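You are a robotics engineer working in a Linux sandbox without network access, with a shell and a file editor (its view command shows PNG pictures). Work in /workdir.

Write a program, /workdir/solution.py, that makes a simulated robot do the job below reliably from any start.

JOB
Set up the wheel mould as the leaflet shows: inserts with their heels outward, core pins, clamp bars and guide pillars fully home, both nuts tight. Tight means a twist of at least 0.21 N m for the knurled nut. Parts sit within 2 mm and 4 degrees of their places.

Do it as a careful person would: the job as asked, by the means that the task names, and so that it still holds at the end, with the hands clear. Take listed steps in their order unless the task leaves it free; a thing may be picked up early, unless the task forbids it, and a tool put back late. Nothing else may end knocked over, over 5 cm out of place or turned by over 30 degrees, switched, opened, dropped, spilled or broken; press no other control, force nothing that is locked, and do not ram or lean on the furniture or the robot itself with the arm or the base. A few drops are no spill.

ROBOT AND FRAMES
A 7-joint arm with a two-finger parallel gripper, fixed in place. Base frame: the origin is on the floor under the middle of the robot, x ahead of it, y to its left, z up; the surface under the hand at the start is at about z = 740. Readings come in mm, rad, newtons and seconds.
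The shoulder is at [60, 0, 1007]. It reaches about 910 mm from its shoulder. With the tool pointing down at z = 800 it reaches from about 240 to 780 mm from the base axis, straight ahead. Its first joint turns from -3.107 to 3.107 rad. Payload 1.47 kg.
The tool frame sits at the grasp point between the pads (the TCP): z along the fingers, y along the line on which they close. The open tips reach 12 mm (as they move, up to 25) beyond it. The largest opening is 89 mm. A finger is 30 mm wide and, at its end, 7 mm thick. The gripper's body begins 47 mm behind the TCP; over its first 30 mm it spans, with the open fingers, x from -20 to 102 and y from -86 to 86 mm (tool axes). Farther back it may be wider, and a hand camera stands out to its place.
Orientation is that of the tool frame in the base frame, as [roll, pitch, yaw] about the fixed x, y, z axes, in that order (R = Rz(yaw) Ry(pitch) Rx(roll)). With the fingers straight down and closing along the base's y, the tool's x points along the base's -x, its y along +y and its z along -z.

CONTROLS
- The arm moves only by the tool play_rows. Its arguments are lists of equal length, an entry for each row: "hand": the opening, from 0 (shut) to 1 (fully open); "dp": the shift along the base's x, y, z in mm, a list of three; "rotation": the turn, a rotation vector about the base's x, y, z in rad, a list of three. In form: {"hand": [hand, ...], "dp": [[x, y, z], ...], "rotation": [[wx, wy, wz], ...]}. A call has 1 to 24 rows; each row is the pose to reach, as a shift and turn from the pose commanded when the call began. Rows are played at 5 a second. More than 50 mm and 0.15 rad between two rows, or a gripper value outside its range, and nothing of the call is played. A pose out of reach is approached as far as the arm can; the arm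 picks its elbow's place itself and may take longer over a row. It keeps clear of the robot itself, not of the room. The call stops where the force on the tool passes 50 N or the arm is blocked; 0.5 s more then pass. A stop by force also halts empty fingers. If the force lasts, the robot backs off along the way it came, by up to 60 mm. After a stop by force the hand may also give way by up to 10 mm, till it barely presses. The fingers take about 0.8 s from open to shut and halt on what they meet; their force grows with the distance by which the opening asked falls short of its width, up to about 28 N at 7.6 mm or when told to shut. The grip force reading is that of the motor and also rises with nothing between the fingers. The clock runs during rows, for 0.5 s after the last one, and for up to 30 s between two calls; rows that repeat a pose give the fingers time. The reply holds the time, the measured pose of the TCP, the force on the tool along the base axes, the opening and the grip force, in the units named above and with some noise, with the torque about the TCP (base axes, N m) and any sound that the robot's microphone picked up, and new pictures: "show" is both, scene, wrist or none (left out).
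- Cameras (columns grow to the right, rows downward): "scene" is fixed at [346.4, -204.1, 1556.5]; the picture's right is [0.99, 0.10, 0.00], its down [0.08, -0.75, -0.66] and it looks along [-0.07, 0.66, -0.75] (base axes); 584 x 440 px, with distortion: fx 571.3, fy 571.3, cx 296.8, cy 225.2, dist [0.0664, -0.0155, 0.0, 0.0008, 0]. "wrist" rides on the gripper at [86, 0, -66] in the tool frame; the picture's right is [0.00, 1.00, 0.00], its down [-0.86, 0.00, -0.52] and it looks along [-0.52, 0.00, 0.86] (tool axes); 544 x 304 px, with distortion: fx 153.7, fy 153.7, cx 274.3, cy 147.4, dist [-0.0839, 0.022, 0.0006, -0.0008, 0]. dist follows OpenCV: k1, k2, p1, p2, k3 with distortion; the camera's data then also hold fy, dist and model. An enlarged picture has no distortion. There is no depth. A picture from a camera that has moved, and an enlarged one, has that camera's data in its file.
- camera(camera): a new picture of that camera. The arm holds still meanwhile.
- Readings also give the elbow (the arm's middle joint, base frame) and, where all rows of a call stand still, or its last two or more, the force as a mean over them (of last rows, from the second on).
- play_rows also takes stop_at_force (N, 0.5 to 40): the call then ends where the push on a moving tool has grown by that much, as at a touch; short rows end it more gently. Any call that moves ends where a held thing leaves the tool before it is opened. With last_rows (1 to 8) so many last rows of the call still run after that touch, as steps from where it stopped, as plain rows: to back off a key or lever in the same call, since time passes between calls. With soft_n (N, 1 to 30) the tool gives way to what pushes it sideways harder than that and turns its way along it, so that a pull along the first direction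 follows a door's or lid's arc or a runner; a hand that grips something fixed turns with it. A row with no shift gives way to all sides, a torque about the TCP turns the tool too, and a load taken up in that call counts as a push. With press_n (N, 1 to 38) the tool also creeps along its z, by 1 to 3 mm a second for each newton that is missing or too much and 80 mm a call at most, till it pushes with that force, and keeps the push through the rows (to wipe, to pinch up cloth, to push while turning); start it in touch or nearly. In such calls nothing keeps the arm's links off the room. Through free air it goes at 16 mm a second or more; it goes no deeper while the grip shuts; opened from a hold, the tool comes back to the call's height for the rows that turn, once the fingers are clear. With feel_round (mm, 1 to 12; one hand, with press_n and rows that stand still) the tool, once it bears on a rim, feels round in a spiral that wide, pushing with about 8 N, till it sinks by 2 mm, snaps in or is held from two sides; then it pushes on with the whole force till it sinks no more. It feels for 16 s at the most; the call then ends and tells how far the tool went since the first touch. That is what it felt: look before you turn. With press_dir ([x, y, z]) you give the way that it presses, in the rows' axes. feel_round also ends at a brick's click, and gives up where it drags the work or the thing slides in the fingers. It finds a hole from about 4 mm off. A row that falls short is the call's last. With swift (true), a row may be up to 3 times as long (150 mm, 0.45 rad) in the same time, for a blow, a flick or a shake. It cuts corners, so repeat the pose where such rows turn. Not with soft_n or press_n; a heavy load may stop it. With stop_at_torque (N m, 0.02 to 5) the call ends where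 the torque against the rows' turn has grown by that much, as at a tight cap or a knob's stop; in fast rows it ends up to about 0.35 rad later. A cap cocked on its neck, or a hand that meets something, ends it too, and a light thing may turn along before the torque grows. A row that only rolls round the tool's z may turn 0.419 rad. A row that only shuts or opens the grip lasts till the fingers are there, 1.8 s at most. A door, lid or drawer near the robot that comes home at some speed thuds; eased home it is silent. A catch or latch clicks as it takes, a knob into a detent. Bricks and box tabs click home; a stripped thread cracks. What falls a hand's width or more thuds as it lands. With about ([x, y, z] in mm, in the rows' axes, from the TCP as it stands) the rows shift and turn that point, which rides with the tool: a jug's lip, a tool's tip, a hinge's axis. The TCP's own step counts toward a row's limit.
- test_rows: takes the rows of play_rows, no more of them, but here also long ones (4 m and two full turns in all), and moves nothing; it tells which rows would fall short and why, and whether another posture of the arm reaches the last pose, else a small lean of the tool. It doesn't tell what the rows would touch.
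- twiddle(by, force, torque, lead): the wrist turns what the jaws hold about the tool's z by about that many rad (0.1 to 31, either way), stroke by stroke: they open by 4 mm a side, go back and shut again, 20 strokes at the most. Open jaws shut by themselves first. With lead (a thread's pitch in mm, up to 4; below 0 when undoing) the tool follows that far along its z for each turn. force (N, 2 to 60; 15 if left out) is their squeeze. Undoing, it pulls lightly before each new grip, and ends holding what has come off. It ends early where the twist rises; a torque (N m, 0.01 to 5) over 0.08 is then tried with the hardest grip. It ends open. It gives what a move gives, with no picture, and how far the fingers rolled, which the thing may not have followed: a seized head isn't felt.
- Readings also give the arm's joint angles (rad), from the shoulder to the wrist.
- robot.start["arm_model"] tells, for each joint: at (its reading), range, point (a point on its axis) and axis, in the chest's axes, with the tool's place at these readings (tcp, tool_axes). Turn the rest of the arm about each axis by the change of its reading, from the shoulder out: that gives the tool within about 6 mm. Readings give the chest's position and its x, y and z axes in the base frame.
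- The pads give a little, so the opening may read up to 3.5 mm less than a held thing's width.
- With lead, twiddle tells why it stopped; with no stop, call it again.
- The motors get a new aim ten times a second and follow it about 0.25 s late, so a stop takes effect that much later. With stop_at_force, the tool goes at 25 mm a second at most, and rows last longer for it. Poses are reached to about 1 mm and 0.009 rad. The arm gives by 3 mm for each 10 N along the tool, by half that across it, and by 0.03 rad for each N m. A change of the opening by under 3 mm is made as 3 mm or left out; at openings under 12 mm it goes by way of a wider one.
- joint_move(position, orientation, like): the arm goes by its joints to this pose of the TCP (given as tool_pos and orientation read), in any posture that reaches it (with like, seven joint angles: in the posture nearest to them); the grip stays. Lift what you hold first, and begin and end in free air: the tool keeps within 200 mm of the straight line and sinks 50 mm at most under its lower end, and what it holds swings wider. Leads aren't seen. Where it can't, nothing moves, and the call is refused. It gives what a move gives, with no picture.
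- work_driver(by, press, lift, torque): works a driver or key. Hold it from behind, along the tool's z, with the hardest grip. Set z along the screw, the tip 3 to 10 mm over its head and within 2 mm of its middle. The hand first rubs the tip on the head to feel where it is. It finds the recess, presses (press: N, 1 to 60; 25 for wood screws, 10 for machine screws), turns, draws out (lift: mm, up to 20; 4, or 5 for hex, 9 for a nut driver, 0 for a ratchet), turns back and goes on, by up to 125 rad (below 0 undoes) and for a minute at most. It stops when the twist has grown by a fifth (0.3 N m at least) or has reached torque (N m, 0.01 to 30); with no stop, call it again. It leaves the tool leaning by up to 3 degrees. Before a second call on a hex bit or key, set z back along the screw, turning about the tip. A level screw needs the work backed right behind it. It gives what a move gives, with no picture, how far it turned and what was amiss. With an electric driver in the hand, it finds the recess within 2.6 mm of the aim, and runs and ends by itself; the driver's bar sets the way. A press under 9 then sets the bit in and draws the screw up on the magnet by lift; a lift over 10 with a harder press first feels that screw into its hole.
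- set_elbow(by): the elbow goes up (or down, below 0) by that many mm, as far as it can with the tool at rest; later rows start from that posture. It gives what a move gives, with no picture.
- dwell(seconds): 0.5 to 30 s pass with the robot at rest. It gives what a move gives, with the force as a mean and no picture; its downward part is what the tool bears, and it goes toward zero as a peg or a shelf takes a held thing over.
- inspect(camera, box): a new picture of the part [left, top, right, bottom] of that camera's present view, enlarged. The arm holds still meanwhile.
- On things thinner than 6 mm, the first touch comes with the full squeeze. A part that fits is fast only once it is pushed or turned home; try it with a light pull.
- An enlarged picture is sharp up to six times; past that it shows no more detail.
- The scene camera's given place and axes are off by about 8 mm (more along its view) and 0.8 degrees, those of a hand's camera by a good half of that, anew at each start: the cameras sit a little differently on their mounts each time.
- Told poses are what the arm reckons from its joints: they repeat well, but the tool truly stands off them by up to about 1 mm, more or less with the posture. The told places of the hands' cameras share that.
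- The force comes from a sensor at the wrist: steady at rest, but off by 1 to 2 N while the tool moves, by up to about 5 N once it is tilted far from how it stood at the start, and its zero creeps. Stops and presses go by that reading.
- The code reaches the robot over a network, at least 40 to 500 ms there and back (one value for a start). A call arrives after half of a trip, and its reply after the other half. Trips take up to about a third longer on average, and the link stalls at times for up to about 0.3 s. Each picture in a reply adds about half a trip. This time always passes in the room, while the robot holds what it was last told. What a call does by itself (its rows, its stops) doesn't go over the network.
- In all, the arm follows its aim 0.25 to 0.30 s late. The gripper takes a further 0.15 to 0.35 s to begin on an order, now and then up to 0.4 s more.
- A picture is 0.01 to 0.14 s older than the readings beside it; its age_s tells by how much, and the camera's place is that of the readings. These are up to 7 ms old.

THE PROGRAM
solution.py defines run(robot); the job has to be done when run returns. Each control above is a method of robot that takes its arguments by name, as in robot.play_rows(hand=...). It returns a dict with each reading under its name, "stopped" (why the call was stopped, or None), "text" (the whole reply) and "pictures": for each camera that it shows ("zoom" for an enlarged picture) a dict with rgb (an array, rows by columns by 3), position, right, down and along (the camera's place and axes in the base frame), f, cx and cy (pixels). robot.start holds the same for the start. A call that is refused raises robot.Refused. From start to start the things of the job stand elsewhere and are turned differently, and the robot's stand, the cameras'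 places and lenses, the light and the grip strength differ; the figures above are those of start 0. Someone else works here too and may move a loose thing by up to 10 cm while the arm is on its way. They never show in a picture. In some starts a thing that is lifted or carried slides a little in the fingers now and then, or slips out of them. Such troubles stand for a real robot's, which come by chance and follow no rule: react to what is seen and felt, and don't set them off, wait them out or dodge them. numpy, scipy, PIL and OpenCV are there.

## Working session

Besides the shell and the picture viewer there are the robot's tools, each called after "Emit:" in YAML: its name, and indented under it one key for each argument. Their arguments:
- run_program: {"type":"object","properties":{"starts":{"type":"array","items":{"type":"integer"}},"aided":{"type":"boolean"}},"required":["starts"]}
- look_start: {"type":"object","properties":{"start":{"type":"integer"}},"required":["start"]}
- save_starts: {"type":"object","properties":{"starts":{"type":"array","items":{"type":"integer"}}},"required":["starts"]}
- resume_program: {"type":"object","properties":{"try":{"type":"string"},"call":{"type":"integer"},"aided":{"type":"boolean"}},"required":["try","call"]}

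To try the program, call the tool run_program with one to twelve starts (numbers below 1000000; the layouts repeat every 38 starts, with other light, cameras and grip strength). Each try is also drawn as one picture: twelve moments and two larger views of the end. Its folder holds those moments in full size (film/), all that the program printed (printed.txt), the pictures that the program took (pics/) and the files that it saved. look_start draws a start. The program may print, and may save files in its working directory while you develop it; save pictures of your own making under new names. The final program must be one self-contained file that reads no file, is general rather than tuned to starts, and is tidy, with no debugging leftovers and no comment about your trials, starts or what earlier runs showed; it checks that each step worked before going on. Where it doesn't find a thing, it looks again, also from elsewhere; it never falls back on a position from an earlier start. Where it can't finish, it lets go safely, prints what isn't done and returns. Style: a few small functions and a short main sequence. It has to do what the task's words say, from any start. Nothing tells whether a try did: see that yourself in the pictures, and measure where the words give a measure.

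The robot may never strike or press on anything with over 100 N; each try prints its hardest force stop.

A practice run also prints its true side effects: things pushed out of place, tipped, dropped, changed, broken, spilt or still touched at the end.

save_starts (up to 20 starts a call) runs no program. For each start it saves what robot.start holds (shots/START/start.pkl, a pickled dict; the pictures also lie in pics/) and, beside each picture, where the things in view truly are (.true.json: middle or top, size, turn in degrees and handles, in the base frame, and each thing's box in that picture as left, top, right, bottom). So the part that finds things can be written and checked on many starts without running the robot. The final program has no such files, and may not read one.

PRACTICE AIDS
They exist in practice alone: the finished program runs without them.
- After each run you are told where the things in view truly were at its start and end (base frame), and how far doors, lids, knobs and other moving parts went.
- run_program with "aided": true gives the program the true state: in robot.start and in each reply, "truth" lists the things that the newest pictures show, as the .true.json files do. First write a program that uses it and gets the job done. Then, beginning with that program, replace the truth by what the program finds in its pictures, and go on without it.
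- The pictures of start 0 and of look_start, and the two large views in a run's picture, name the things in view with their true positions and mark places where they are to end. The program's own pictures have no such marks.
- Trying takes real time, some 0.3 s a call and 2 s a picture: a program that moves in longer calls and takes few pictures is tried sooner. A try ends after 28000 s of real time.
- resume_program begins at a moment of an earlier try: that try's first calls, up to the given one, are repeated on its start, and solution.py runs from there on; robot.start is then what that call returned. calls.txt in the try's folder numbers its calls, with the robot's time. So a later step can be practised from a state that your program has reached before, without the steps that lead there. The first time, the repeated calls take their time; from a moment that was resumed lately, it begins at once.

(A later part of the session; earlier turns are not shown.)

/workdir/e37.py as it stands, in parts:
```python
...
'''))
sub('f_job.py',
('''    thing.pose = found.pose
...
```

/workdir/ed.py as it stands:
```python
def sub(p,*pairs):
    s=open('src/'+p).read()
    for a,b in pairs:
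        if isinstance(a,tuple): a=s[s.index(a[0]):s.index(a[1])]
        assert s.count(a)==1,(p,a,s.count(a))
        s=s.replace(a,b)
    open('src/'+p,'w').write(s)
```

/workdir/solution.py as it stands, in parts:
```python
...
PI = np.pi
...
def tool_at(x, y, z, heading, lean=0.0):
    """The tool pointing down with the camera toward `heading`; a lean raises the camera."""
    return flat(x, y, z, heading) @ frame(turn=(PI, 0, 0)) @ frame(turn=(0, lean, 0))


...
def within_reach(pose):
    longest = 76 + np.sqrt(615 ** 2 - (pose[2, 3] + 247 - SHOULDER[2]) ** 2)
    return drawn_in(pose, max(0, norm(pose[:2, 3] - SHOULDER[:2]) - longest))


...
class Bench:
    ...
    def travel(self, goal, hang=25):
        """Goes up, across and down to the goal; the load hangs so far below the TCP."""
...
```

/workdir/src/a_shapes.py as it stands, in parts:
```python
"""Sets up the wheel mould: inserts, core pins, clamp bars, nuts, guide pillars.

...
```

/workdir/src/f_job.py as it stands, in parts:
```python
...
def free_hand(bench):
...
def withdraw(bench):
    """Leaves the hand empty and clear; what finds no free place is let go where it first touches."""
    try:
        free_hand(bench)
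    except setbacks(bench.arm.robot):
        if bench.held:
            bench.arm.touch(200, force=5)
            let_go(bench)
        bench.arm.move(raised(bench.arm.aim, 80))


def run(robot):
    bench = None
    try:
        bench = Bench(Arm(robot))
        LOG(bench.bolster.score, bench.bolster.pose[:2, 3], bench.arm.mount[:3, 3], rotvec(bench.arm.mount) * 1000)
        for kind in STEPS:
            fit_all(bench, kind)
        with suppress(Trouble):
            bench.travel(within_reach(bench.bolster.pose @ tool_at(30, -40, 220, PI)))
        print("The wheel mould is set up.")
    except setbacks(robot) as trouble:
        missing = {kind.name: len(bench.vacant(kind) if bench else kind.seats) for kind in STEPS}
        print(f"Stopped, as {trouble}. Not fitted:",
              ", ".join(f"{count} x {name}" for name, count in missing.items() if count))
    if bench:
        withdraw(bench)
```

```bash
cd /workdir; for s in 191 212 214 219; do echo "== $s"; grep -E "TROUBLE|STOP|GRASP|set |straddle|drag from|stray|feel" runs/038_start$s/log.txt | sed -e 's/tumbled clamp bar/tB/; s/clamp bar/B/; s/TROUBLE/T/' | cut -c1-105; done
```

```text
== 191
[65] GRASP B 17.58 True [309.73 284.38] 0.84 0.0 43.98 0.0
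[72] T DROP -4.95 [36.59 66.6 ] [460.54 438.13]
[78] T deliberate drop 60.1
[110] GRASP B 17.41 True [466.   149.57] 1.17 0.0 52.8 0.0
[119] T DROP -4.18 [-17.55 -67.38] [327.59 381.51]
[125] T deliberate drop 60.1
[155] T face down
[156] GRASP tB 13.11 False [300.9  353.08] 1.23 0.61 5.73 0.0
[168] set True 1.18
[175] GRASP tB 17.45 False [466.6  184.89] 1.11 0.61 14.65 0.0
[189] set True -0.58
[196] GRASP B 17.33 True [336.58 296.82] -1.34 0.0 28.1 0.0
[203] T DROP -5.67 [  3.98 -65.88] [343.89 367.37]
[208] T deliberate drop 60.1
[235] GRASP B 9.22 True [479.15 457.62] 1.49 0.0 1.96 0.0
[241] T the fingers met something beside the B 32.5
[265] GRASP B -4.24 True [479.09 457.72] 1.49 0.0 -1.5 0.0
[271] drag from [479.4 463.9 775.8] [-5.    8.66  0.  ] [-1.0, 0.4, 0.6]
[298] GRASP B 9.57 True [472.86 476.11] 1.46 0.0 2.3 0.0
[307] STOP play_rows stopped in row 13: the held thing left the tool; the commanded pose is now the measu
[307] T the arm was stopped in row 13: the held thing left the tool 0.0
[365] stray [(1987, [377.0, 449.0, 781.0]), (1373, [342.0, 363.0, 767.0]), (404, [321.0, 348.0, 762.0])]
[369] straddle [380.94 453.5  805.68] 47.96 806.1 0.0
[403] GRASP tB -3.14 False [333.09 352.78] 1.47 0.61 -0.4 0.0
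[409] drag from [330.9 348.4 789.5] [-5.   -8.66  0.  ] [-0.6, 0.4, 0.4]
[438] T face down
[439] GRASP tB -7.28 False [333.18 349.73] 1.46 0.61 -4.55 0.0
[444] drag from [330.9 345.7 775.7] [-5.   -8.66  0.  ] [-0.7, 0.8, 0.5]
[465] T no B is to be seen 88.9
[522] stray [(2210, [378.0, 450.0, 780.0]), (1046, [335.0, 346.0, 761.0])]
[522] straddle none
[525] T face down
[526] GRASP tB 17.27 False [321.3  328.38] 1.47 0.61 10.29 0.0
[539] set True -1.29
[548] GRASP tB 17.45 False [466.35 184.82] 1.11 0.61 14.55 0.0
[561] set True -0.65
[568] GRASP B 17.33 True [336.27 296.94] -1.34 0.0 28.15 0.0
[590] feel  [-1.39  1.78  4.43] [-5.8, 4.9, 5.5]
[594] feel  [ 1.06 -1.58  4.11] [-3.5, -1.2, 5.3]
[598] STOP play_rows stopped in row 4: it sank and bears again, or is held from two sides; the commanded 
[598] feel : it sank and bears again, or is held from t [-1.02  1.28  2.74] [-2.1, 0.4, -1.0]
[602] STOP play_rows stopped in row 4: it sank and bears again, or is held from two sides; the commanded 
[602] feel : it sank and bears again, or is held from t [ 0.43 -1.84  3.77] [-1.5, -0.1, 0.6]
[606] feel  [-2.14  0.89  4.11] [-1.0, 0.3, 6.8]
[607] T the B does not go in 25.5
[615] set True 1.72
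[665] stray [(2564, [376.0, 447.0, 782.0]), (498, [209.0, 548.0, 755.0])]
[665] straddle none
[669] GRASP B 17.88 True [187.83 546.76] 0.24 0.0 32.06 0.0
[691] feel  [-0.13  1.49  4.8 ] [-3.2, 6.0, 0.2]
[695] feel  [-0.58  0.08  2.43] [-1.8, 1.4, 5.7]
[699] feel  [ 0.86 -2.41  2.24] [0.2, 0.9, 4.6]
[703] STOP play_rows stopped in row 4: it sank and bears again, or is held from two sides; the commanded 
[703] feel : it sank and bears again, or is held from t [-0.82  0.8   3.93] [-0.6, 0.6, -1.2]
[707] STOP play_rows stopped in row 4: it sank and bears again, or is held from two sides; the commanded 
[707] feel : it sank and bears again, or is held from t [0.11 0.07 4.14] [-1.5, -0.6, 0.1]
[708] T the B does not go in 25.5
[715] set True 1.08
[765] stray [(2706, [375.0, 445.0, 785.0]), (481, [209.0, 555.0, 755.0])]
[765] straddle none
[769] GRASP B 17.89 True [187.04 554.3 ] 0.23 0.0 39.16 0.0
[791] feel  [1.14 0.51 3.28] [-4.5, -1.9, 7.0]
[795] feel  [-3.45 -0.93  3.35] [-1.4, -0.7, 6.5]
[799] feel  [-2.91  0.22  3.5 ] [-1.8, 0.3, 4.6]
[803] feel  [-0.1  -0.33  2.87] [-9.2, 1.3, 3.6]
[807] feel  [-1.57 -0.57  2.77] [-11.4, -5.7, 7.3]
[808] T the B does not go in 25.5
[816] set True 1.29
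[868] stray [(951, [-6.0, 532.0, 800.0]), (777, [-14.0, 526.0, 802.0]), (548, [137.0, 377.0, 802.0])]
[873] straddle [318.1  377.51 793.68] 26.6 793.9 0.0
[898] GRASP B 17.95 True [466.82 183.46] 0.11 0.0 27.31 0.0
[920] STOP play_rows stopped in row 4: it sank and bears again, or is held from two sides; the commanded 
[920] feel : it sank and bears again, or is held from t [ 1.99 -0.64  3.38] [-2.1, -0.3, 1.0]
[924] STOP play_rows stopped in row 4: it sank and bears again, or is held from two sides; the commanded 
[924] feel : it sank and bears again, or is held from t [-1.77  1.52  2.51] [-1.8, 0.0, -1.3]
[928] feel  [ 0.69 -1.93  3.17] [1.6, -0.9, 5.0]
[932] feel  [-1.45  0.62  3.39] [7.6, 4.9, 3.2]
[936] feel  [ 0.81 -1.14 -0.86] [1.7, -1.4, -1.9]
[937] T the B does not go in 25.5
== 212
[64] GRASP B 17.53 True [ 81.39 492.55] 0.93 0.0 16.56 0.0
[71] T DROP -1.64 [ 55.96 -69.91] [237.43 470.2 ]
[76] T deliberate drop 60.0
[108] T the core pin is not where it was 32.7
[137] GRASP B 17.46 True [180.67 411.41] 1.09 0.0 24.48 0.0
[144] T DROP -6.25 [ 49.95 -71.  ] [232.41 473.68]
[150] T deliberate drop 60.0
[177] GRASP B -1.12 True [403.21 523.94] -0.09 0.0 0.92 0.0
[184] T DROP -7.09 [102.76  19.13] [333.51 499.98]
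[190] T deliberate drop 60.0
[215] T face down
[216] GRASP tB -2.74 False [217.15 459.08] -1.93 0.61 0.22 0.0
[229] set True -2.0
[236] T the core pin is not where it was 31.9
[261] GRASP tB 17.38 False [186.05 439.4 ] -1.25 0.61 12.94 0.0
[275] set True -1.35
[282] GRASP B 17.44 True [327.41 399.56] 1.12 0.0 26.55 0.0
[309] GRASP tB -15.18 False [347.79 490.03] -0.48 0.0 -4.94 0.0
[313] drag from [353.  490.4 790.2] [10.  0.  0.] [-0.6, -0.3, 1.2]
[341] GRASP tB 3.89 False [376.67 490.01] -0.44 0.0 4.1 0.0
[353] set True -0.0
[360] GRASP tB 17.49 False [316.93 398.7 ] 0.05 0.61 9.51 0.0
[368] STOP play_rows stopped in row 5: the held thing left the tool; the commanded pose is now the measur
[368] T the arm was stopped in row 5: the held thing left the tool 0.0
[399] T face down
[400] GRASP tB 9.88 False [319.98 383.56] -0.24 0.0 34.14 0.0
[416] set True 0.1
[425] GRASP tB 17.49 False [316.86 399.13] 0.04 0.61 9.51 0.0
[438] set True -1.33
[445] GRASP tB 17.52 False [317.7  398.68] -0.95 0.61 17.08 0.0
[459] set True -0.63
[466] GRASP B 17.45 True [321.88 401.6 ] 1.1 0.0 26.61 0.0
== 214
[74] GRASP B 18.0 True [240.07 361.1 ] 0.0 0.0 43.79 0.0
[81] T DROP -5.41 [110.13  -9.34] [460.15 332.04]
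[87] T deliberate drop 60.0
[119] GRASP B 17.4 True [342.17 199.75] -1.2 0.0 60.65 0.0
[148] GRASP tB 3.11 False [470.91 320.81] 0.1 0.0 3.16 0.0
[160] set True 0.2
[167] GRASP tB 17.95 False [368.19 224.72] -0.1 0.61 15.54 0.0
[180] set True -1.99
[189] GRASP tB 17.83 False [208.96 403.67] 0.34 0.61 11.01 0.0
[201] set True -0.89
[210] T face down
[211] GRASP tB 17.25 False [371.31 227.21] 1.5 0.96 29.37 0.0
[222] STOP play_rows stopped in row 4: the held thing left the tool; the commanded pose is now the measur
[222] T the arm was stopped in row 4: the held thing left the tool 0.0
[253] GRASP tB 17.25 False [376.51 232.24] 1.5 0.96 23.46 0.0
[266] set True -0.78
[274] GRASP tB 17.23 False [367.46 226.41] 1.53 0.96 44.16 0.0
[287] set True -0.75
[293] T face down
[294] GRASP tB 17.95 False [367.36 227.53] -0.11 0.61 19.05 0.0
[307] set True 1.86
[315] GRASP tB 17.52 False [239.85 355.56] 0.96 0.61 20.04 0.0
[330] set True -0.69
[340] GRASP B 17.16 True [369.49 225.64] -1.68 0.0 42.31 0.0
[347] T DROP -7.44 [108.11  -5.49] [461.31 335.75]
[352] T deliberate drop 60.0
[379] GRASP B -4.2 True [507.14 283.63] 0.47 0.0 -1.96 0.0
[383] drag from [504.8 290.5 776. ] [ 0. 10.  0.] [-0.4, 0.1, 1.3]
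[408] GRASP B 17.79 True [508.72 311.62] 0.42 0.0 10.1 0.0
[415] T DROP -10.61 [44.84 66.64] [467.52 431.49]
[420] T deliberate drop 60.0
[449] GRASP B -3.11 True [488.3  450.52] 1.39 0.0 -0.41 0.0
[453] drag from [488.3 444.5 776. ] [ 5.   -8.66  0.  ] [0.1, 0.2, 1.0]
[479] GRASP B -3.94 True [503.77 434.11] 1.41 0.0 -1.24 0.0
[483] drag from [503.9 428.6 775.9] [ 5.   -8.66  0.  ] [0.1, -0.5, 1.5]
[513] GRASP B -6.36 True [517.65 415.77] 1.43 0.0 -3.64 0.0
[517] drag from [518.2 410.  775.8] [ 5.   -8.66  0.  ] [0.0, 0.3, 1.5]
[549] GRASP core pin 17.94 False [554.19 405.59] 0.1 0.0 9.99 0.0
[562] set True 0.24
[569] GRASP B -4.68 True [532.4  395.68] 1.43 0.0 -1.97 0.0
[573] drag from [530.3 399.3 776.1] [ 0. 10.  0.] [-0.3, -0.2, 0.5]
[606] GRASP B 17.3 True [534.56 419.28] 1.41 0.0 11.32 0.0
== 219
[64] GRASP B 17.67 True [308.99 115.59] -0.66 0.0 41.37 0.0
[71] T DROP -9.35 [-100.51    2.73] [471.97 171.03]
[76] T deliberate drop 60.1
[130] stray [(2183, [470.0, 206.0, 753.0])]
[135] straddle [482.31 206.34 784.68] 51.08 784.7 0.0
[164] GRASP B 17.37 True [ 339.68 -176.82] 1.26 0.0 71.82 0.0
[171] T DROP -9.27 [106.28  18.39] [489.15 -35.63]
[176] T deliberate drop 60.1
[203] T face down
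[204] GRASP tB 8.51 False [474.35 210.88] -0.48 0.25 11.32 0.0
[216] set True -0.1
[223] GRASP B -10.32 True [ 492.48 -113.07] 0.49 0.0 -8.07 0.0
[227] drag from [ 489.5 -105.9  776.7] [-5.    8.66  0.  ] [-0.3, -0.3, 1.3]
[256] GRASP B 17.79 True [480.37 -89.21] 0.42 0.0 11.6 0.0
[263] T DROP -6.33 [-21.84 -65.23] [404.6   91.87]
[268] T deliberate drop 60.1
[293] T face down
[294] GRASP tB 17.48 False [ 371.46 -159.92] 1.04 0.96 83.74 0.0
[307] set True -0.05
[314] GRASP tB 17.5 False [ 431.64 -168.6 ] 1.01 0.96 50.54 0.0
[326] set True -0.02
[333] GRASP B 17.9 True [470.49 -74.17] 0.19 0.0 18.82 0.0
[363] T face down
[364] GRASP tB 8.9 False [366.95  87.28] 1.07 0.0 9.44 0.0
[377] set True 0.3
[384] GRASP tB 17.52 False [ 369.15 -150.38] 0.96 0.61 14.93 0.0
[397] set True -1.66
[405] GRASP tB 17.54 False [ 428.58 -171.16] 0.92 0.61 18.49 0.0
[418] set True -0.91
[429] GRASP B 17.18 True [ 369.54 -151.29] -1.63 0.0 59.91 0.0
```

```bash
cd /workdir; cat > e39.py <<'E'
from ed import sub
sub('f_job.py',
('''        with suppress(Trouble):
            bench.travel(within_reach(bench.bolster.pose @ tool_at(30, -40, 220, PI)))
''',''),
('''    """Leaves the hand empty and clear; what finds no free place is let go where it first touches."""
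    try:
        free_hand(bench)
''','''    """Leaves the hand empty, high over the mould; what finds no free place is let go where it first touches."""
    try:
        free_hand(bench)
        bench.travel(within_reach(bench.bolster.pose @ tool_at(30, -40, 220, PI)))
'''))
E
python3 e39.py; cp -r src src_039; python3 clean.py; cp solution.py sol_039_clean.py; grep -n -i -E "trial|start [0-9]|earlier run|debug|TODO|open\(" solution.py; python3 - <<'E'
import ast,re
s=open('/workdir/solution.py').read(); t=ast.parse(s)
names=[n.name for n in ast.walk(t) if isinstance(n,(ast.FunctionDef,ast.ClassDef))]+[x.id for n in t.body if isinstance(n,ast.Assign) for y in n.targets for x in ast.walk(y) if isinstance(x,ast.Name)]
print('unused',[n for n in names if len(re.findall(r'\b'+n+r'\b',s))<2])
print(sorted(((n.end_lineno-n.lineno+1,n.name) for n in ast.walk(t) if isinstance(n,ast.FunctionDef)),reverse=True)[:6])
E
```

```text
1544 lines; longest 120
unused ['run']
[(45, 'fit'), (25, 'install'), (22, 'take'), (20, 'likely_places'), (20, 'dislodge'), (19, 'find_leaflet')]
```

Emit:
run_program:
  starts: [1010,1011,1012,1013,1014,1015,1016,1017,1018,1019,1020,1021]

```text
start 1010: the program ran to its end; ended at 1282 s after 589 calls; force stops 0; side effects: none; picture: runs/039_start1010/film.png
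truly, at the start (base frame, mm): cavity insert middle [299.0, 667.0, 753.0], turned 134.0 degrees; core pin middle [166.0, 433.0, 755.0], turned -43.0 degrees; cavity insert middle [111.0, 703.0, 753.0], turned -108.0 degrees; core pin middle [496.0, 380.0, 755.0], turned 98.0 degrees; cavity insert middle [128.0, 783.0, 753.0], turned -114.0 degrees; core pin middle [536.0, 556.0, 755.0], turned -123.0 degrees; cavity insert middle [2.0, 555.0, 753.0], turned 128.0 degrees; core pin middle [133.0, 505.0, 755.0], turned -3.0 degrees; clamp bar middle [79.0, 490.0, 746.0], turned 51.0 degrees; guide pillar middle [146.0, 638.0, 775.0], turned -16.0 degrees; clamp bar middle [406.0, 522.0, 746.0], turned 142.0 degrees; guide pillar middle [111.0, 618.0, 775.0], turned -9.0 degrees; knurled nut middle [525.0, 426.0, 747.0], turned 117.0 degrees; knurled nut middle [239.0, 365.0, 747.0], turned 165.0 degrees; core pin holder middle [421.0, 442.0, 750.0], turned -45.0 degrees; mould bolster middle [253.0, 564.0, 767.0], turned -45.0 degrees
truly, at the end (base frame, mm): cavity insert middle [245.0, 598.0, 767.0], turned 135.0 degrees; core pin middle [284.0, 559.0, 775.0], turned 2.0 degrees; cavity insert middle [249.0, 519.0, 767.0], turned -45.0 degrees; core pin middle [247.0, 522.0, 775.0], turned 173.0 degrees; cavity insert middle [286.0, 557.0, 767.0], turned -45.0 degrees; core pin middle [210.0, 558.0, 775.0], turned -48.0 degrees; cavity insert middle [208.0, 560.0, 767.0], turned 135.0 degrees; core pin middle [247.0, 596.0, 775.0], turned 43.0 degrees; clamp bar middle [287.0, 518.0, 774.0], turned -45.0 degrees; guide pillar middle [156.0, 588.0, 779.0], turned 59.0 degrees; clamp bar middle [206.0, 599.0, 774.0], turned 135.0 degrees; guide pillar middle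 [338.0, 530.0, 779.0], turned -84.0 degrees; knurled nut middle [290.0, 516.0, 787.0], turned 168.0 degrees; knurled nut middle [205.0, 601.0, 787.0], turned -143.0 degrees; mould bolster middle [253.0, 564.0, 767.0], turned -45.0 degrees; core pin holder middle [421.0, 442.0, 750.0], turned -45.0 degrees
The wheel mould is set up.

start 1011: the program ran to its end; ended at 1610 s after 836 calls; force stops 0; side effects: none; picture: runs/039_start1011/film.png
truly, at the start (base frame, mm): cavity insert middle [413.0, 272.0, 753.0], turned -150.0 degrees; core pin middle [558.0, 246.0, 755.0], turned 142.0 degrees; cavity insert middle [219.0, 631.0, 753.0], turned 35.0 degrees; core pin middle [653.0, 434.0, 755.0], turned -37.0 degrees; cavity insert middle [151.0, 587.0, 753.0], turned -4.0 degrees; core pin middle [400.0, 329.0, 755.0], turned -168.0 degrees; cavity insert middle [300.0, 562.0, 753.0], turned -94.0 degrees; core pin middle [496.0, 311.0, 755.0], turned -126.0 degrees; clamp bar middle [299.0, 375.0, 746.0], turned 30.0 degrees; guide pillar middle [239.0, 360.0, 775.0], turned -39.0 degrees; clamp bar middle [508.0, 183.0, 746.0], turned 170.0 degrees; guide pillar middle [203.0, 398.0, 775.0], turned -37.0 degrees; knurled nut middle [274.0, 302.0, 747.0], turned -122.0 degrees; knurled nut middle [703.0, 469.0, 747.0], turned -100.0 degrees; mould bolster middle [429.0, 458.0, 767.0], turned -45.0 degrees
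truly, at the end (base frame, mm): cavity insert middle [426.0, 414.0, 767.0], turned -45.0 degrees; core pin middle [462.0, 454.0, 775.0], turned -144.0 degrees; cavity insert middle [385.0, 454.0, 767.0], turned 135.0 degrees; core pin middle [425.0, 490.0, 775.0], turned 38.0 degrees; cavity insert middle [422.0, 492.0, 767.0], turned 135.0 degrees; core pin middle [387.0, 452.0, 775.0], turned 147.0 degrees; cavity insert middle [464.0, 452.0, 767.0], turned -45.0 degrees; core pin middle [423.0, 416.0, 775.0], turned -51.0 degrees; clamp bar middle [465.0, 412.0, 774.0], turned -45.0 degrees; guide pillar middle [516.0, 424.0, 779.0], turned -114.0 degrees; clamp bar middle [383.0, 493.0, 774.0], turned 134.0 degrees; guide pillar middle [333.0, 482.0, 779.0], turned 7.0 degrees; knurled nut middle [382.0, 495.0, 787.0], turned 138.0 degrees; knurled nut middle [467.0, 410.0, 787.0], turned 26.0 degrees; mould bolster middle [429.0, 458.0, 767.0], turned -45.0 degrees; core pin holder middle [597.0, 336.0, 750.0], turned -45.0 degrees
The wheel mould is set up.

start 1012: the program ran to its end; ended at 1309 s after 572 calls; force stops 0; side effects: none; picture: runs/039_start1012/film.png
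truly, at the start (base frame, mm): cavity insert middle [80.0, 540.0, 753.0], turned 180.0 degrees; core pin middle [474.0, 513.0, 755.0], turned 151.0 degrees; cavity insert middle [273.0, 700.0, 753.0], turned 72.0 degrees; core pin middle [319.0, 309.0, 755.0], turned 104.0 degrees; cavity insert middle [212.0, 553.0, 753.0], turned -129.0 degrees; core pin middle [476.0, 239.0, 755.0], turned 120.0 degrees; cavity insert middle [138.0, 420.0, 753.0], turned -125.0 degrees; core pin middle [554.0, 407.0, 755.0], turned 29.0 degrees; clamp bar middle [341.0, 199.0, 746.0], turned 56.0 degrees; guide pillar middle [264.0, 522.0, 775.0], turned -59.0 degrees; clamp bar middle [237.0, 363.0, 746.0], turned -26.0 degrees; guide pillar middle [166.0, 526.0, 775.0], turned -27.0 degrees; knurled nut middle [607.0, 373.0, 747.0], turned 34.0 degrees; knurled nut middle [532.0, 169.0, 747.0], turned -161.0 degrees; core pin holder middle [562.0, 301.0, 750.0], turned -45.0 degrees; mould bolster middle [394.0, 423.0, 767.0], turned -45.0 degrees
truly, at the end (base frame, mm): cavity insert middle [428.0, 416.0, 767.0], turned -45.0 degrees; core pin middle [388.0, 380.0, 775.0], turned 105.0 degrees; cavity insert middle [349.0, 419.0, 767.0], turned 135.0 degrees; core pin middle [352.0, 417.0, 775.0], turned 59.0 degrees; cavity insert middle [388.0, 457.0, 767.0], turned 135.0 degrees; core pin middle [426.0, 418.0, 775.0], turned -165.0 degrees; cavity insert middle [390.0, 378.0, 767.0], turned -45.0 degrees; core pin middle [390.0, 455.0, 775.0], turned -16.0 degrees; clamp bar middle [349.0, 458.0, 774.0], turned 135.0 degrees; guide pillar middle [480.0, 388.0, 779.0], turned -44.0 degrees; clamp bar middle [429.0, 377.0, 774.0], turned -45.0 degrees; guide pillar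 middle [298.0, 446.0, 779.0], turned 17.0 degrees; knurled nut middle [431.0, 375.0, 787.0], turned 146.0 degrees; knurled nut middle [346.0, 460.0, 787.0], turned 157.0 degrees; mould bolster middle [394.0, 423.0, 767.0], turned -45.0 degrees; core pin holder middle [562.0, 301.0, 750.0], turned -45.0 degrees
The wheel mould is set up.

start 1013: the program ran to its end; ended at 1251 s after 589 calls; force stops 0; side effects: none; picture: runs/039_start1013/film.png
truly, at the start (base frame, mm): cavity insert middle [171.0, 663.0, 753.0], turned -129.0 degrees; core pin middle [320.0, 172.0, 755.0], turned -89.0 degrees; cavity insert middle [158.0, 525.0, 753.0], turned 125.0 degrees; core pin middle [327.0, 278.0, 755.0], turned -112.0 degrees; cavity insert middle [312.0, 530.0, 753.0], turned 43.0 degrees; core pin middle [283.0, 268.0, 755.0], turned -36.0 degrees; cavity insert middle [63.0, 491.0, 753.0], turned 134.0 degrees; core pin middle [290.0, 325.0, 755.0], turned -128.0 degrees; clamp bar middle [205.0, 372.0, 746.0], turned 32.0 degrees; guide pillar middle [220.0, 460.0, 775.0], turned -49.0 degrees; clamp bar middle [111.0, 376.0, 746.0], turned 46.0 degrees; guide pillar middle [90.0, 548.0, 775.0], turned -64.0 degrees; knurled nut middle [449.0, 238.0, 747.0], turned 27.0 degrees; knurled nut middle [651.0, 414.0, 747.0], turned -172.0 degrees; mould bolster middle [359.0, 387.0, 767.0], turned -45.0 degrees; core pin holder middle [527.0, 265.0, 750.0], turned -45.0 degrees
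truly, at the end (base frame, mm): cavity insert middle [354.0, 342.0, 767.0], turned -45.0 degrees; core pin middle [391.0, 383.0, 775.0], turned -14.0 degrees; cavity insert middle [314.0, 384.0, 767.0], turned 135.0 degrees; core pin middle [316.0, 381.0, 775.0], turned -158.0 degrees; cavity insert middle [393.0, 381.0, 767.0], turned -45.0 degrees; core pin middle [354.0, 419.0, 775.0], turned -81.0 degrees; cavity insert middle [352.0, 421.0, 767.0], turned 135.0 degrees; core pin middle [352.0, 345.0, 775.0], turned -173.0 degrees; clamp bar middle [394.0, 341.0, 774.0], turned -45.0 degrees; guide pillar middle [262.0, 411.0, 779.0], turned -4.0 degrees; clamp bar middle [313.0, 423.0, 774.0], turned 134.0 degrees; guide pillar middle [445.0, 353.0, 779.0], turned -169.0 degrees; knurled nut middle [396.0, 340.0, 787.0], turned 80.0 degrees; knurled nut middle [311.0, 424.0, 787.0], turned 56.0 degrees; mould bolster middle [359.0, 387.0, 767.0], turned -45.0 degrees; core pin holder middle [527.0, 265.0, 750.0], turned -45.0 degrees
The wheel mould is set up.

start 1014: the program ran to its end; ended at 1219 s after 599 calls; force stops 0; side effects: none; picture: runs/039_start1014/film.png
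truly, at the start (base frame, mm): cavity insert middle [311.0, 326.0, 753.0], turned 111.0 degrees; core pin middle [289.0, 270.0, 755.0], turned -119.0 degrees; cavity insert middle [4.0, 610.0, 753.0], turned -125.0 degrees; core pin middle [363.0, 355.0, 755.0], turned 14.0 degrees; cavity insert middle [430.0, 545.0, 753.0], turned 160.0 degrees; core pin middle [522.0, 434.0, 747.0], turned 156.0 degrees; cavity insert middle [152.0, 480.0, 753.0], turned -170.0 degrees; core pin middle [478.0, 226.0, 755.0], turned -126.0 degrees; clamp bar middle [198.0, 352.0, 746.0], turned -92.0 degrees; guide pillar middle [89.0, 435.0, 775.0], turned -36.0 degrees; clamp bar middle [416.0, 224.0, 746.0], turned 143.0 degrees; guide pillar middle [134.0, 558.0, 775.0], turned -77.0 degrees; knurled nut middle [558.0, 312.0, 747.0], turned 72.0 degrees; knurled nut middle [275.0, 382.0, 747.0], turned 141.0 degrees; core pin holder middle [466.0, 390.0, 750.0], turned -22.0 degrees; mould bolster middle [323.0, 493.0, 767.0], turned -45.0 degrees
truly, at the end (base frame, mm): cavity insert middle [278.0, 490.0, 767.0], turned 135.0 degrees; core pin middle [318.0, 526.0, 775.0], turned -44.0 degrees; cavity insert middle [320.0, 449.0, 767.0], turned -45.0 degrees; core pin middle [356.0, 489.0, 775.0], turned -1.0 degrees; cavity insert middle [358.0, 487.0, 767.0], turned -45.0 degrees; core pin middle [317.0, 451.0, 775.0], turned -11.0 degrees; cavity insert middle [316.0, 528.0, 767.0], turned 135.0 degrees; core pin middle [281.0, 488.0, 775.0], turned -140.0 degrees; clamp bar middle [358.0, 448.0, 774.0], turned -45.0 degrees; guide pillar middle [227.0, 517.0, 779.0], turned -111.0 degrees; clamp bar middle [277.0, 529.0, 774.0], turned 134.0 degrees; guide pillar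 middle [409.0, 459.0, 779.0], turned -151.0 degrees; knurled nut middle [360.0, 446.0, 787.0], turned 120.0 degrees; knurled nut middle [276.0, 530.0, 787.0], turned 70.0 degrees; mould bolster middle [323.0, 493.0, 767.0], turned -45.0 degrees; core pin holder middle [466.0, 390.0, 750.0], turned -22.0 degrees
The wheel mould is set up.

start 1015: the program ran to its end; ended at 1348 s after 702 calls; force stops 0; side effects: none; picture: runs/039_start1015/film.png
truly, at the start (base frame, mm): cavity insert middle [394.0, 580.0, 753.0], turned 131.0 degrees; core pin middle [514.0, 283.0, 755.0], turned -105.0 degrees; cavity insert middle [202.0, 618.0, 753.0], turned -133.0 degrees; core pin middle [443.0, 240.0, 755.0], turned -72.0 degrees; cavity insert middle [0.0, 555.0, 753.0], turned 145.0 degrees; core pin middle [324.0, 356.0, 755.0], turned 53.0 degrees; cavity insert middle [260.0, 692.0, 753.0], turned -81.0 degrees; core pin middle [597.0, 495.0, 755.0], turned 132.0 degrees; clamp bar middle [158.0, 732.0, 746.0], turned -136.0 degrees; guide pillar middle [163.0, 448.0, 775.0], turned -45.0 degrees; clamp bar middle [236.0, 348.0, 746.0], turned -178.0 degrees; guide pillar middle [96.0, 545.0, 775.0], turned -11.0 degrees; knurled nut middle [360.0, 294.0, 747.0], turned -170.0 degrees; knurled nut middle [414.0, 328.0, 747.0], turned -112.0 degrees; mould bolster middle [323.0, 493.0, 767.0], turned -45.0 degrees; core pin holder middle [491.0, 371.0, 750.0], turned -45.0 degrees
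truly, at the end (base frame, mm): cavity insert middle [317.0, 528.0, 767.0], turned 135.0 degrees; core pin middle [280.0, 487.0, 775.0], turned -134.0 degrees; cavity insert middle [319.0, 449.0, 767.0], turned -45.0 degrees; core pin middle [319.0, 526.0, 775.0], turned -88.0 degrees; cavity insert middle [278.0, 489.0, 767.0], turned 135.0 degrees; core pin middle [355.0, 489.0, 775.0], turned 98.0 degrees; cavity insert middle [357.0, 487.0, 767.0], turned -45.0 degrees; core pin middle [317.0, 451.0, 775.0], turned 91.0 degrees; clamp bar middle [358.0, 448.0, 774.0], turned -45.0 degrees; guide pillar middle [409.0, 459.0, 779.0], turned -33.0 degrees; clamp bar middle [278.0, 528.0, 774.0], turned 135.0 degrees; guide pillar middle [227.0, 517.0, 779.0], turned -86.0 degrees; knurled nut middle [360.0, 446.0, 787.0], turned 119.0 degrees; knurled nut middle [276.0, 530.0, 787.0], turned -62.0 degrees; mould bolster middle [323.0, 493.0, 767.0], turned -45.0 degrees; core pin holder middle [491.0, 371.0, 750.0], turned -45.0 degrees
The wheel mould is set up.

start 1016: the program ran to its end; ended at 2428 s after 1090 calls; force stops 0; side effects: none; picture: runs/039_start1016/film.png
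truly, at the start (base frame, mm): cavity insert middle [310.0, 278.0, 753.0], turned -31.0 degrees; core pin middle [615.0, 348.0, 755.0], turned -42.0 degrees; cavity insert middle [228.0, 411.0, 753.0], turned 166.0 degrees; core pin middle [498.0, 245.0, 755.0], turned -84.0 degrees; cavity insert middle [187.0, 566.0, 753.0], turned -154.0 degrees; core pin middle [544.0, 224.0, 755.0], turned 58.0 degrees; cavity insert middle [55.0, 575.0, 753.0], turned 175.0 degrees; core pin middle [237.0, 303.0, 755.0], turned 164.0 degrees; clamp bar middle [167.0, 765.0, 746.0], turned 78.0 degrees; guide pillar middle [169.0, 489.0, 775.0], turned -37.0 degrees; clamp bar middle [465.0, 513.0, 746.0], turned -118.0 degrees; guide pillar middle [101.0, 473.0, 775.0], turned -84.0 degrees; knurled nut middle [181.0, 342.0, 747.0], turned 67.0 degrees; knurled nut middle [369.0, 249.0, 747.0], turned -169.0 degrees; mould bolster middle [359.0, 458.0, 767.0], turned -45.0 degrees; red tape gun middle [-90.0, 737.0, 769.0], turned -25.0 degrees
truly, at the end (base frame, mm): cavity insert middle [314.0, 454.0, 767.0], turned 135.0 degrees; core pin middle [615.0, 348.0, 755.0], turned -42.0 degrees; cavity insert middle [355.0, 413.0, 767.0], turned -45.0 degrees; core pin middle [498.0, 245.0, 755.0], turned -84.0 degrees; cavity insert middle [113.0, 612.0, 761.0], turned 180.0 degrees; core pin middle [544.0, 224.0, 755.0], turned 58.0 degrees; cavity insert middle [352.0, 492.0, 767.0], turned 135.0 degrees; core pin middle [237.0, 303.0, 755.0], turned 164.0 degrees; clamp bar middle [167.0, 765.0, 746.0], turned 78.0 degrees; guide pillar middle [169.0, 489.0, 775.0], turned -37.0 degrees; clamp bar middle [465.0, 513.0, 746.0], turned -118.0 degrees; guide pillar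 middle [101.0, 473.0, 775.0], turned -84.0 degrees; knurled nut middle [181.0, 342.0, 747.0], turned 67.0 degrees; knurled nut middle [369.0, 249.0, 747.0], turned -169.0 degrees; mould bolster middle [359.0, 458.0, 767.0], turned -45.0 degrees; core pin holder middle [527.0, 336.0, 750.0], turned -45.0 degrees
Stopped, as no way was found to fit the insert. Not fitted: 1 x insert, 4 x core pin, 2 x clamp bar, 2 x knurled nut, 2 x guide pillar

start 1017: the program ran to its end; ended at 1214 s after 571 calls; force stops 0; side effects: none; picture: runs/039_start1017/film.png
truly, at the start (base frame, mm): cavity insert middle [309.0, 368.0, 753.0], turned -37.0 degrees; core pin middle [595.0, -42.0, 755.0], turned 165.0 degrees; cavity insert middle [596.0, 285.0, 753.0], turned 42.0 degrees; core pin middle [275.0, -11.0, 755.0], turned -140.0 degrees; cavity insert middle [589.0, 186.0, 753.0], turned 7.0 degrees; core pin middle [359.0, -25.0, 755.0], turned -148.0 degrees; cavity insert middle [303.0, 298.0, 753.0], turned 96.0 degrees; core pin middle [612.0, 102.0, 755.0], turned 70.0 degrees; clamp bar middle [310.0, 119.0, 746.0], turned -103.0 degrees; guide pillar middle [379.0, 222.0, 775.0], turned -82.0 degrees; clamp bar middle [338.0, -175.0, 746.0], turned -51.0 degrees; guide pillar middle [439.0, 246.0, 775.0], turned -109.0 degrees; knurled nut middle [586.0, 15.0, 747.0], turned -144.0 degrees; knurled nut middle [555.0, -228.0, 747.0], turned -127.0 degrees; mould bolster middle [478.0, 70.0, 767.0], turned -90.0 degrees; core pin holder middle [510.0, -135.0, 750.0], turned -90.0 degrees
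truly, at the end (base frame, mm): cavity insert middle [443.0, 41.0, 767.0], turned -90.0 degrees; core pin middle [497.0, 96.0, 775.0], turned 75.0 degrees; cavity insert middle [497.0, 99.0, 767.0], turned 90.0 degrees; core pin middle [443.0, 44.0, 775.0], turned -49.0 degrees; cavity insert middle [443.0, 99.0, 767.0], turned 90.0 degrees; core pin middle [497.0, 44.0, 775.0], turned -88.0 degrees; cavity insert middle [497.0, 41.0, 767.0], turned -90.0 degrees; core pin middle [443.0, 96.0, 775.0], turned -20.0 degrees; clamp bar middle [470.0, 13.0, 774.0], turned -89.0 degrees; guide pillar middle [426.0, 155.0, 779.0], turned -142.0 degrees; clamp bar middle [470.0, 128.0, 774.0], turned 89.0 degrees; guide pillar middle [514.0, -15.0, 779.0], turned 161.0 degrees; knurled nut middle [470.0, 130.0, 787.0], turned -135.0 degrees; knurled nut middle [470.0, 10.0, 787.0], turned -61.0 degrees; mould bolster middle [477.0, 70.0, 767.0], turned -90.0 degrees; core pin holder middle [510.0, -135.0, 750.0], turned -90.0 degrees
The wheel mould is set up.

start 1018: the program ran to its end; ended at 1440 s after 632 calls; force stops 0; side effects: none; picture: runs/039_start1018/film.png
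truly, at the start (base frame, mm): cavity insert middle [86.0, 460.0, 753.0], turned -123.0 degrees; core pin middle [159.0, 370.0, 755.0], turned 120.0 degrees; cavity insert middle [108.0, 624.0, 753.0], turned 74.0 degrees; core pin middle [313.0, 349.0, 755.0], turned 93.0 degrees; cavity insert middle [202.0, 684.0, 753.0], turned 163.0 degrees; core pin middle [368.0, 286.0, 755.0], turned 143.0 degrees; cavity insert middle [107.0, 805.0, 753.0], turned 3.0 degrees; core pin middle [436.0, 277.0, 755.0], turned -77.0 degrees; clamp bar middle [-44.0, 549.0, 746.0], turned -147.0 degrees; guide pillar middle [29.0, 500.0, 775.0], turned -24.0 degrees; clamp bar middle [310.0, 200.0, 746.0], turned 67.0 degrees; guide pillar middle [50.0, 671.0, 775.0], turned -69.0 degrees; knurled nut middle [210.0, 385.0, 747.0], turned -125.0 degrees; knurled nut middle [524.0, 422.0, 747.0], turned 128.0 degrees; core pin holder middle [421.0, 371.0, 750.0], turned -45.0 degrees; mould bolster middle [253.0, 493.0, 767.0], turned -45.0 degrees
truly, at the end (base frame, mm): cavity insert middle [249.0, 449.0, 767.0], turned -45.0 degrees; core pin middle [285.0, 489.0, 775.0], turned 165.0 degrees; cavity insert middle [246.0, 527.0, 767.0], turned 135.0 degrees; core pin middle [210.0, 487.0, 775.0], turned 48.0 degrees; cavity insert middle [208.0, 489.0, 767.0], turned 135.0 degrees; core pin middle [246.0, 451.0, 775.0], turned -141.0 degrees; cavity insert middle [287.0, 487.0, 767.0], turned -45.0 degrees; core pin middle [248.0, 525.0, 775.0], turned 95.0 degrees; clamp bar middle [207.0, 529.0, 774.0], turned 135.0 degrees; guide pillar middle [338.0, 459.0, 779.0], turned -8.0 degrees; clamp bar middle [288.0, 448.0, 774.0], turned -45.0 degrees; guide pillar middle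 [156.0, 517.0, 779.0], turned -25.0 degrees; knurled nut middle [205.0, 530.0, 787.0], turned 170.0 degrees; knurled nut middle [290.0, 446.0, 787.0], turned 89.0 degrees; mould bolster middle [253.0, 493.0, 767.0], turned -45.0 degrees; core pin holder middle [421.0, 371.0, 750.0], turned -45.0 degrees
The wheel mould is set up.

start 1019: the program ran to its end; ended at 1249 s after 629 calls; force stops 0; side effects: none; picture: runs/039_start1019/film.png
truly, at the start (base frame, mm): cavity insert middle [155.0, 577.0, 753.0], turned -94.0 degrees; core pin middle [566.0, 414.0, 755.0], turned 73.0 degrees; cavity insert middle [248.0, 587.0, 753.0], turned 20.0 degrees; core pin middle [447.0, 280.0, 755.0], turned 126.0 degrees; cavity insert middle [191.0, 455.0, 753.0], turned -28.0 degrees; core pin middle [307.0, 335.0, 755.0], turned -175.0 degrees; cavity insert middle [209.0, 715.0, 753.0], turned 160.0 degrees; core pin middle [487.0, 173.0, 755.0], turned -46.0 degrees; clamp bar middle [217.0, 325.0, 746.0], turned 43.0 degrees; guide pillar middle [228.0, 508.0, 775.0], turned -61.0 degrees; clamp bar middle [398.0, 184.0, 746.0], turned -44.0 degrees; guide pillar middle [99.0, 412.0, 775.0], turned -44.0 degrees; knurled nut middle [441.0, 135.0, 747.0], turned 1.0 degrees; knurled nut middle [610.0, 301.0, 747.0], turned -114.0 degrees; core pin holder middle [527.0, 336.0, 750.0], turned -45.0 degrees
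truly, at the end (base frame, mm): cavity insert middle [355.0, 413.0, 767.0], turned -45.0 degrees; core pin middle [316.0, 453.0, 775.0], turned 57.0 degrees; cavity insert middle [314.0, 454.0, 767.0], turned 135.0 degrees; core pin middle [391.0, 453.0, 775.0], turned -159.0 degrees; cavity insert middle [393.0, 451.0, 767.0], turned -45.0 degrees; core pin middle [353.0, 415.0, 775.0], turned -130.0 degrees; cavity insert middle [352.0, 492.0, 767.0], turned 135.0 degrees; core pin middle [355.0, 490.0, 775.0], turned -61.0 degrees; clamp bar middle [313.0, 493.0, 774.0], turned 135.0 degrees; guide pillar middle [262.0, 481.0, 779.0], turned -16.0 degrees; clamp bar middle [393.0, 412.0, 774.0], turned -45.0 degrees; guide pillar middle [444.0, 424.0, 779.0], turned -29.0 degrees; knurled nut middle [311.0, 495.0, 787.0], turned 83.0 degrees; knurled nut middle [396.0, 410.0, 787.0], turned -62.0 degrees; mould bolster middle [359.0, 458.0, 767.0], turned -45.0 degrees; core pin holder middle [527.0, 336.0, 750.0], turned -45.0 degrees
The wheel mould is set up.

start 1020: the program ran to its end; ended at 1316 s after 645 calls; force stops 0; side effects: none; picture: runs/039_start1020/film.png
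truly, at the start (base frame, mm): cavity insert middle [27.0, 752.0, 753.0], turned -124.0 degrees; core pin middle [433.0, 571.0, 755.0], turned -128.0 degrees; cavity insert middle [182.0, 432.0, 753.0], turned 49.0 degrees; core pin middle [455.0, 482.0, 755.0], turned 5.0 degrees; cavity insert middle [210.0, 767.0, 753.0], turned -38.0 degrees; core pin middle [352.0, 463.0, 755.0], turned -41.0 degrees; cavity insert middle [63.0, 529.0, 753.0], turned -138.0 degrees; core pin middle [437.0, 325.0, 755.0], turned 24.0 degrees; clamp bar middle [209.0, 317.0, 746.0], turned -148.0 degrees; guide pillar middle [63.0, 613.0, 775.0], turned -60.0 degrees; clamp bar middle [311.0, 363.0, 746.0], turned -100.0 degrees; guide pillar middle [-41.0, 676.0, 775.0], turned -36.0 degrees; knurled nut middle [343.0, 638.0, 747.0], turned 18.0 degrees; knurled nut middle [344.0, 269.0, 747.0], turned 30.0 degrees; mould bolster middle [253.0, 564.0, 767.0], turned -45.0 degrees; core pin holder middle [421.0, 442.0, 750.0], turned -45.0 degrees
truly, at the end (base frame, mm): cavity insert middle [287.0, 557.0, 767.0], turned -45.0 degrees; core pin middle [248.0, 596.0, 775.0], turned -143.0 degrees; cavity insert middle [208.0, 560.0, 767.0], turned 135.0 degrees; core pin middle [210.0, 558.0, 775.0], turned 86.0 degrees; cavity insert middle [246.0, 598.0, 767.0], turned 135.0 degrees; core pin middle [246.0, 522.0, 775.0], turned -56.0 degrees; cavity insert middle [248.0, 519.0, 767.0], turned -45.0 degrees; core pin middle [284.0, 560.0, 775.0], turned 99.0 degrees; clamp bar middle [207.0, 599.0, 774.0], turned 134.0 degrees; guide pillar middle [156.0, 588.0, 779.0], turned -15.0 degrees; clamp bar middle [288.0, 518.0, 774.0], turned -45.0 degrees; guide pillar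 middle [338.0, 530.0, 779.0], turned -21.0 degrees; knurled nut middle [205.0, 601.0, 787.0], turned -109.0 degrees; knurled nut middle [290.0, 516.0, 787.0], turned 88.0 degrees; mould bolster middle [253.0, 564.0, 767.0], turned -45.0 degrees; core pin holder middle [421.0, 442.0, 750.0], turned -45.0 degrees
The wheel mould is set up.

start 1021: the program ran to its end; ended at 1381 s after 649 calls; force stops 0; side effects: none; picture: runs/039_start1021/film.png
truly, at the start (base frame, mm): cavity insert middle [242.0, 325.0, 753.0], turned 41.0 degrees; core pin middle [357.0, 527.0, 755.0], turned 105.0 degrees; cavity insert middle [151.0, 691.0, 753.0], turned 156.0 degrees; core pin middle [563.0, 378.0, 755.0], turned 47.0 degrees; cavity insert middle [132.0, 541.0, 753.0], turned -118.0 degrees; core pin middle [390.0, 279.0, 755.0], turned 140.0 degrees; cavity insert middle [15.0, 459.0, 753.0], turned 58.0 degrees; core pin middle [469.0, 424.0, 755.0], turned 46.0 degrees; clamp bar middle [140.0, 371.0, 746.0], turned -33.0 degrees; guide pillar middle [93.0, 590.0, 775.0], turned -23.0 degrees; clamp bar middle [394.0, 188.0, 746.0], turned 35.0 degrees; guide pillar middle [41.0, 557.0, 775.0], turned -58.0 degrees; knurled nut middle [521.0, 288.0, 747.0], turned -88.0 degrees; knurled nut middle [430.0, 251.0, 747.0], turned -178.0 degrees
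truly, at the end (base frame, mm): cavity insert middle [243.0, 454.0, 767.0], turned 135.0 degrees; core pin middle [245.0, 452.0, 775.0], turned 60.0 degrees; cavity insert middle [322.0, 452.0, 767.0], turned -45.0 degrees; core pin middle [283.0, 490.0, 775.0], turned 32.0 degrees; cavity insert middle [284.0, 413.0, 767.0], turned -45.0 degrees; core pin middle [282.0, 416.0, 775.0], turned -145.0 degrees; cavity insert middle [281.0, 492.0, 767.0], turned 135.0 degrees; core pin middle [320.0, 454.0, 775.0], turned 121.0 degrees; clamp bar middle [323.0, 412.0, 774.0], turned -45.0 degrees; guide pillar middle [374.0, 424.0, 779.0], turned -8.0 degrees; clamp bar middle [242.0, 493.0, 774.0], turned 135.0 degrees; guide pillar middle [191.0, 482.0, 779.0], turned -133.0 degrees; knurled nut middle [240.0, 495.0, 787.0], turned -127.0 degrees; knurled nut middle [325.0, 410.0, 787.0], turned -133.0 degrees; mould bolster middle [288.0, 458.0, 767.0], turned -45.0 degrees; core pin holder middle [456.0, 336.0, 750.0], turned -45.0 degrees
The wheel mould is set up.
```

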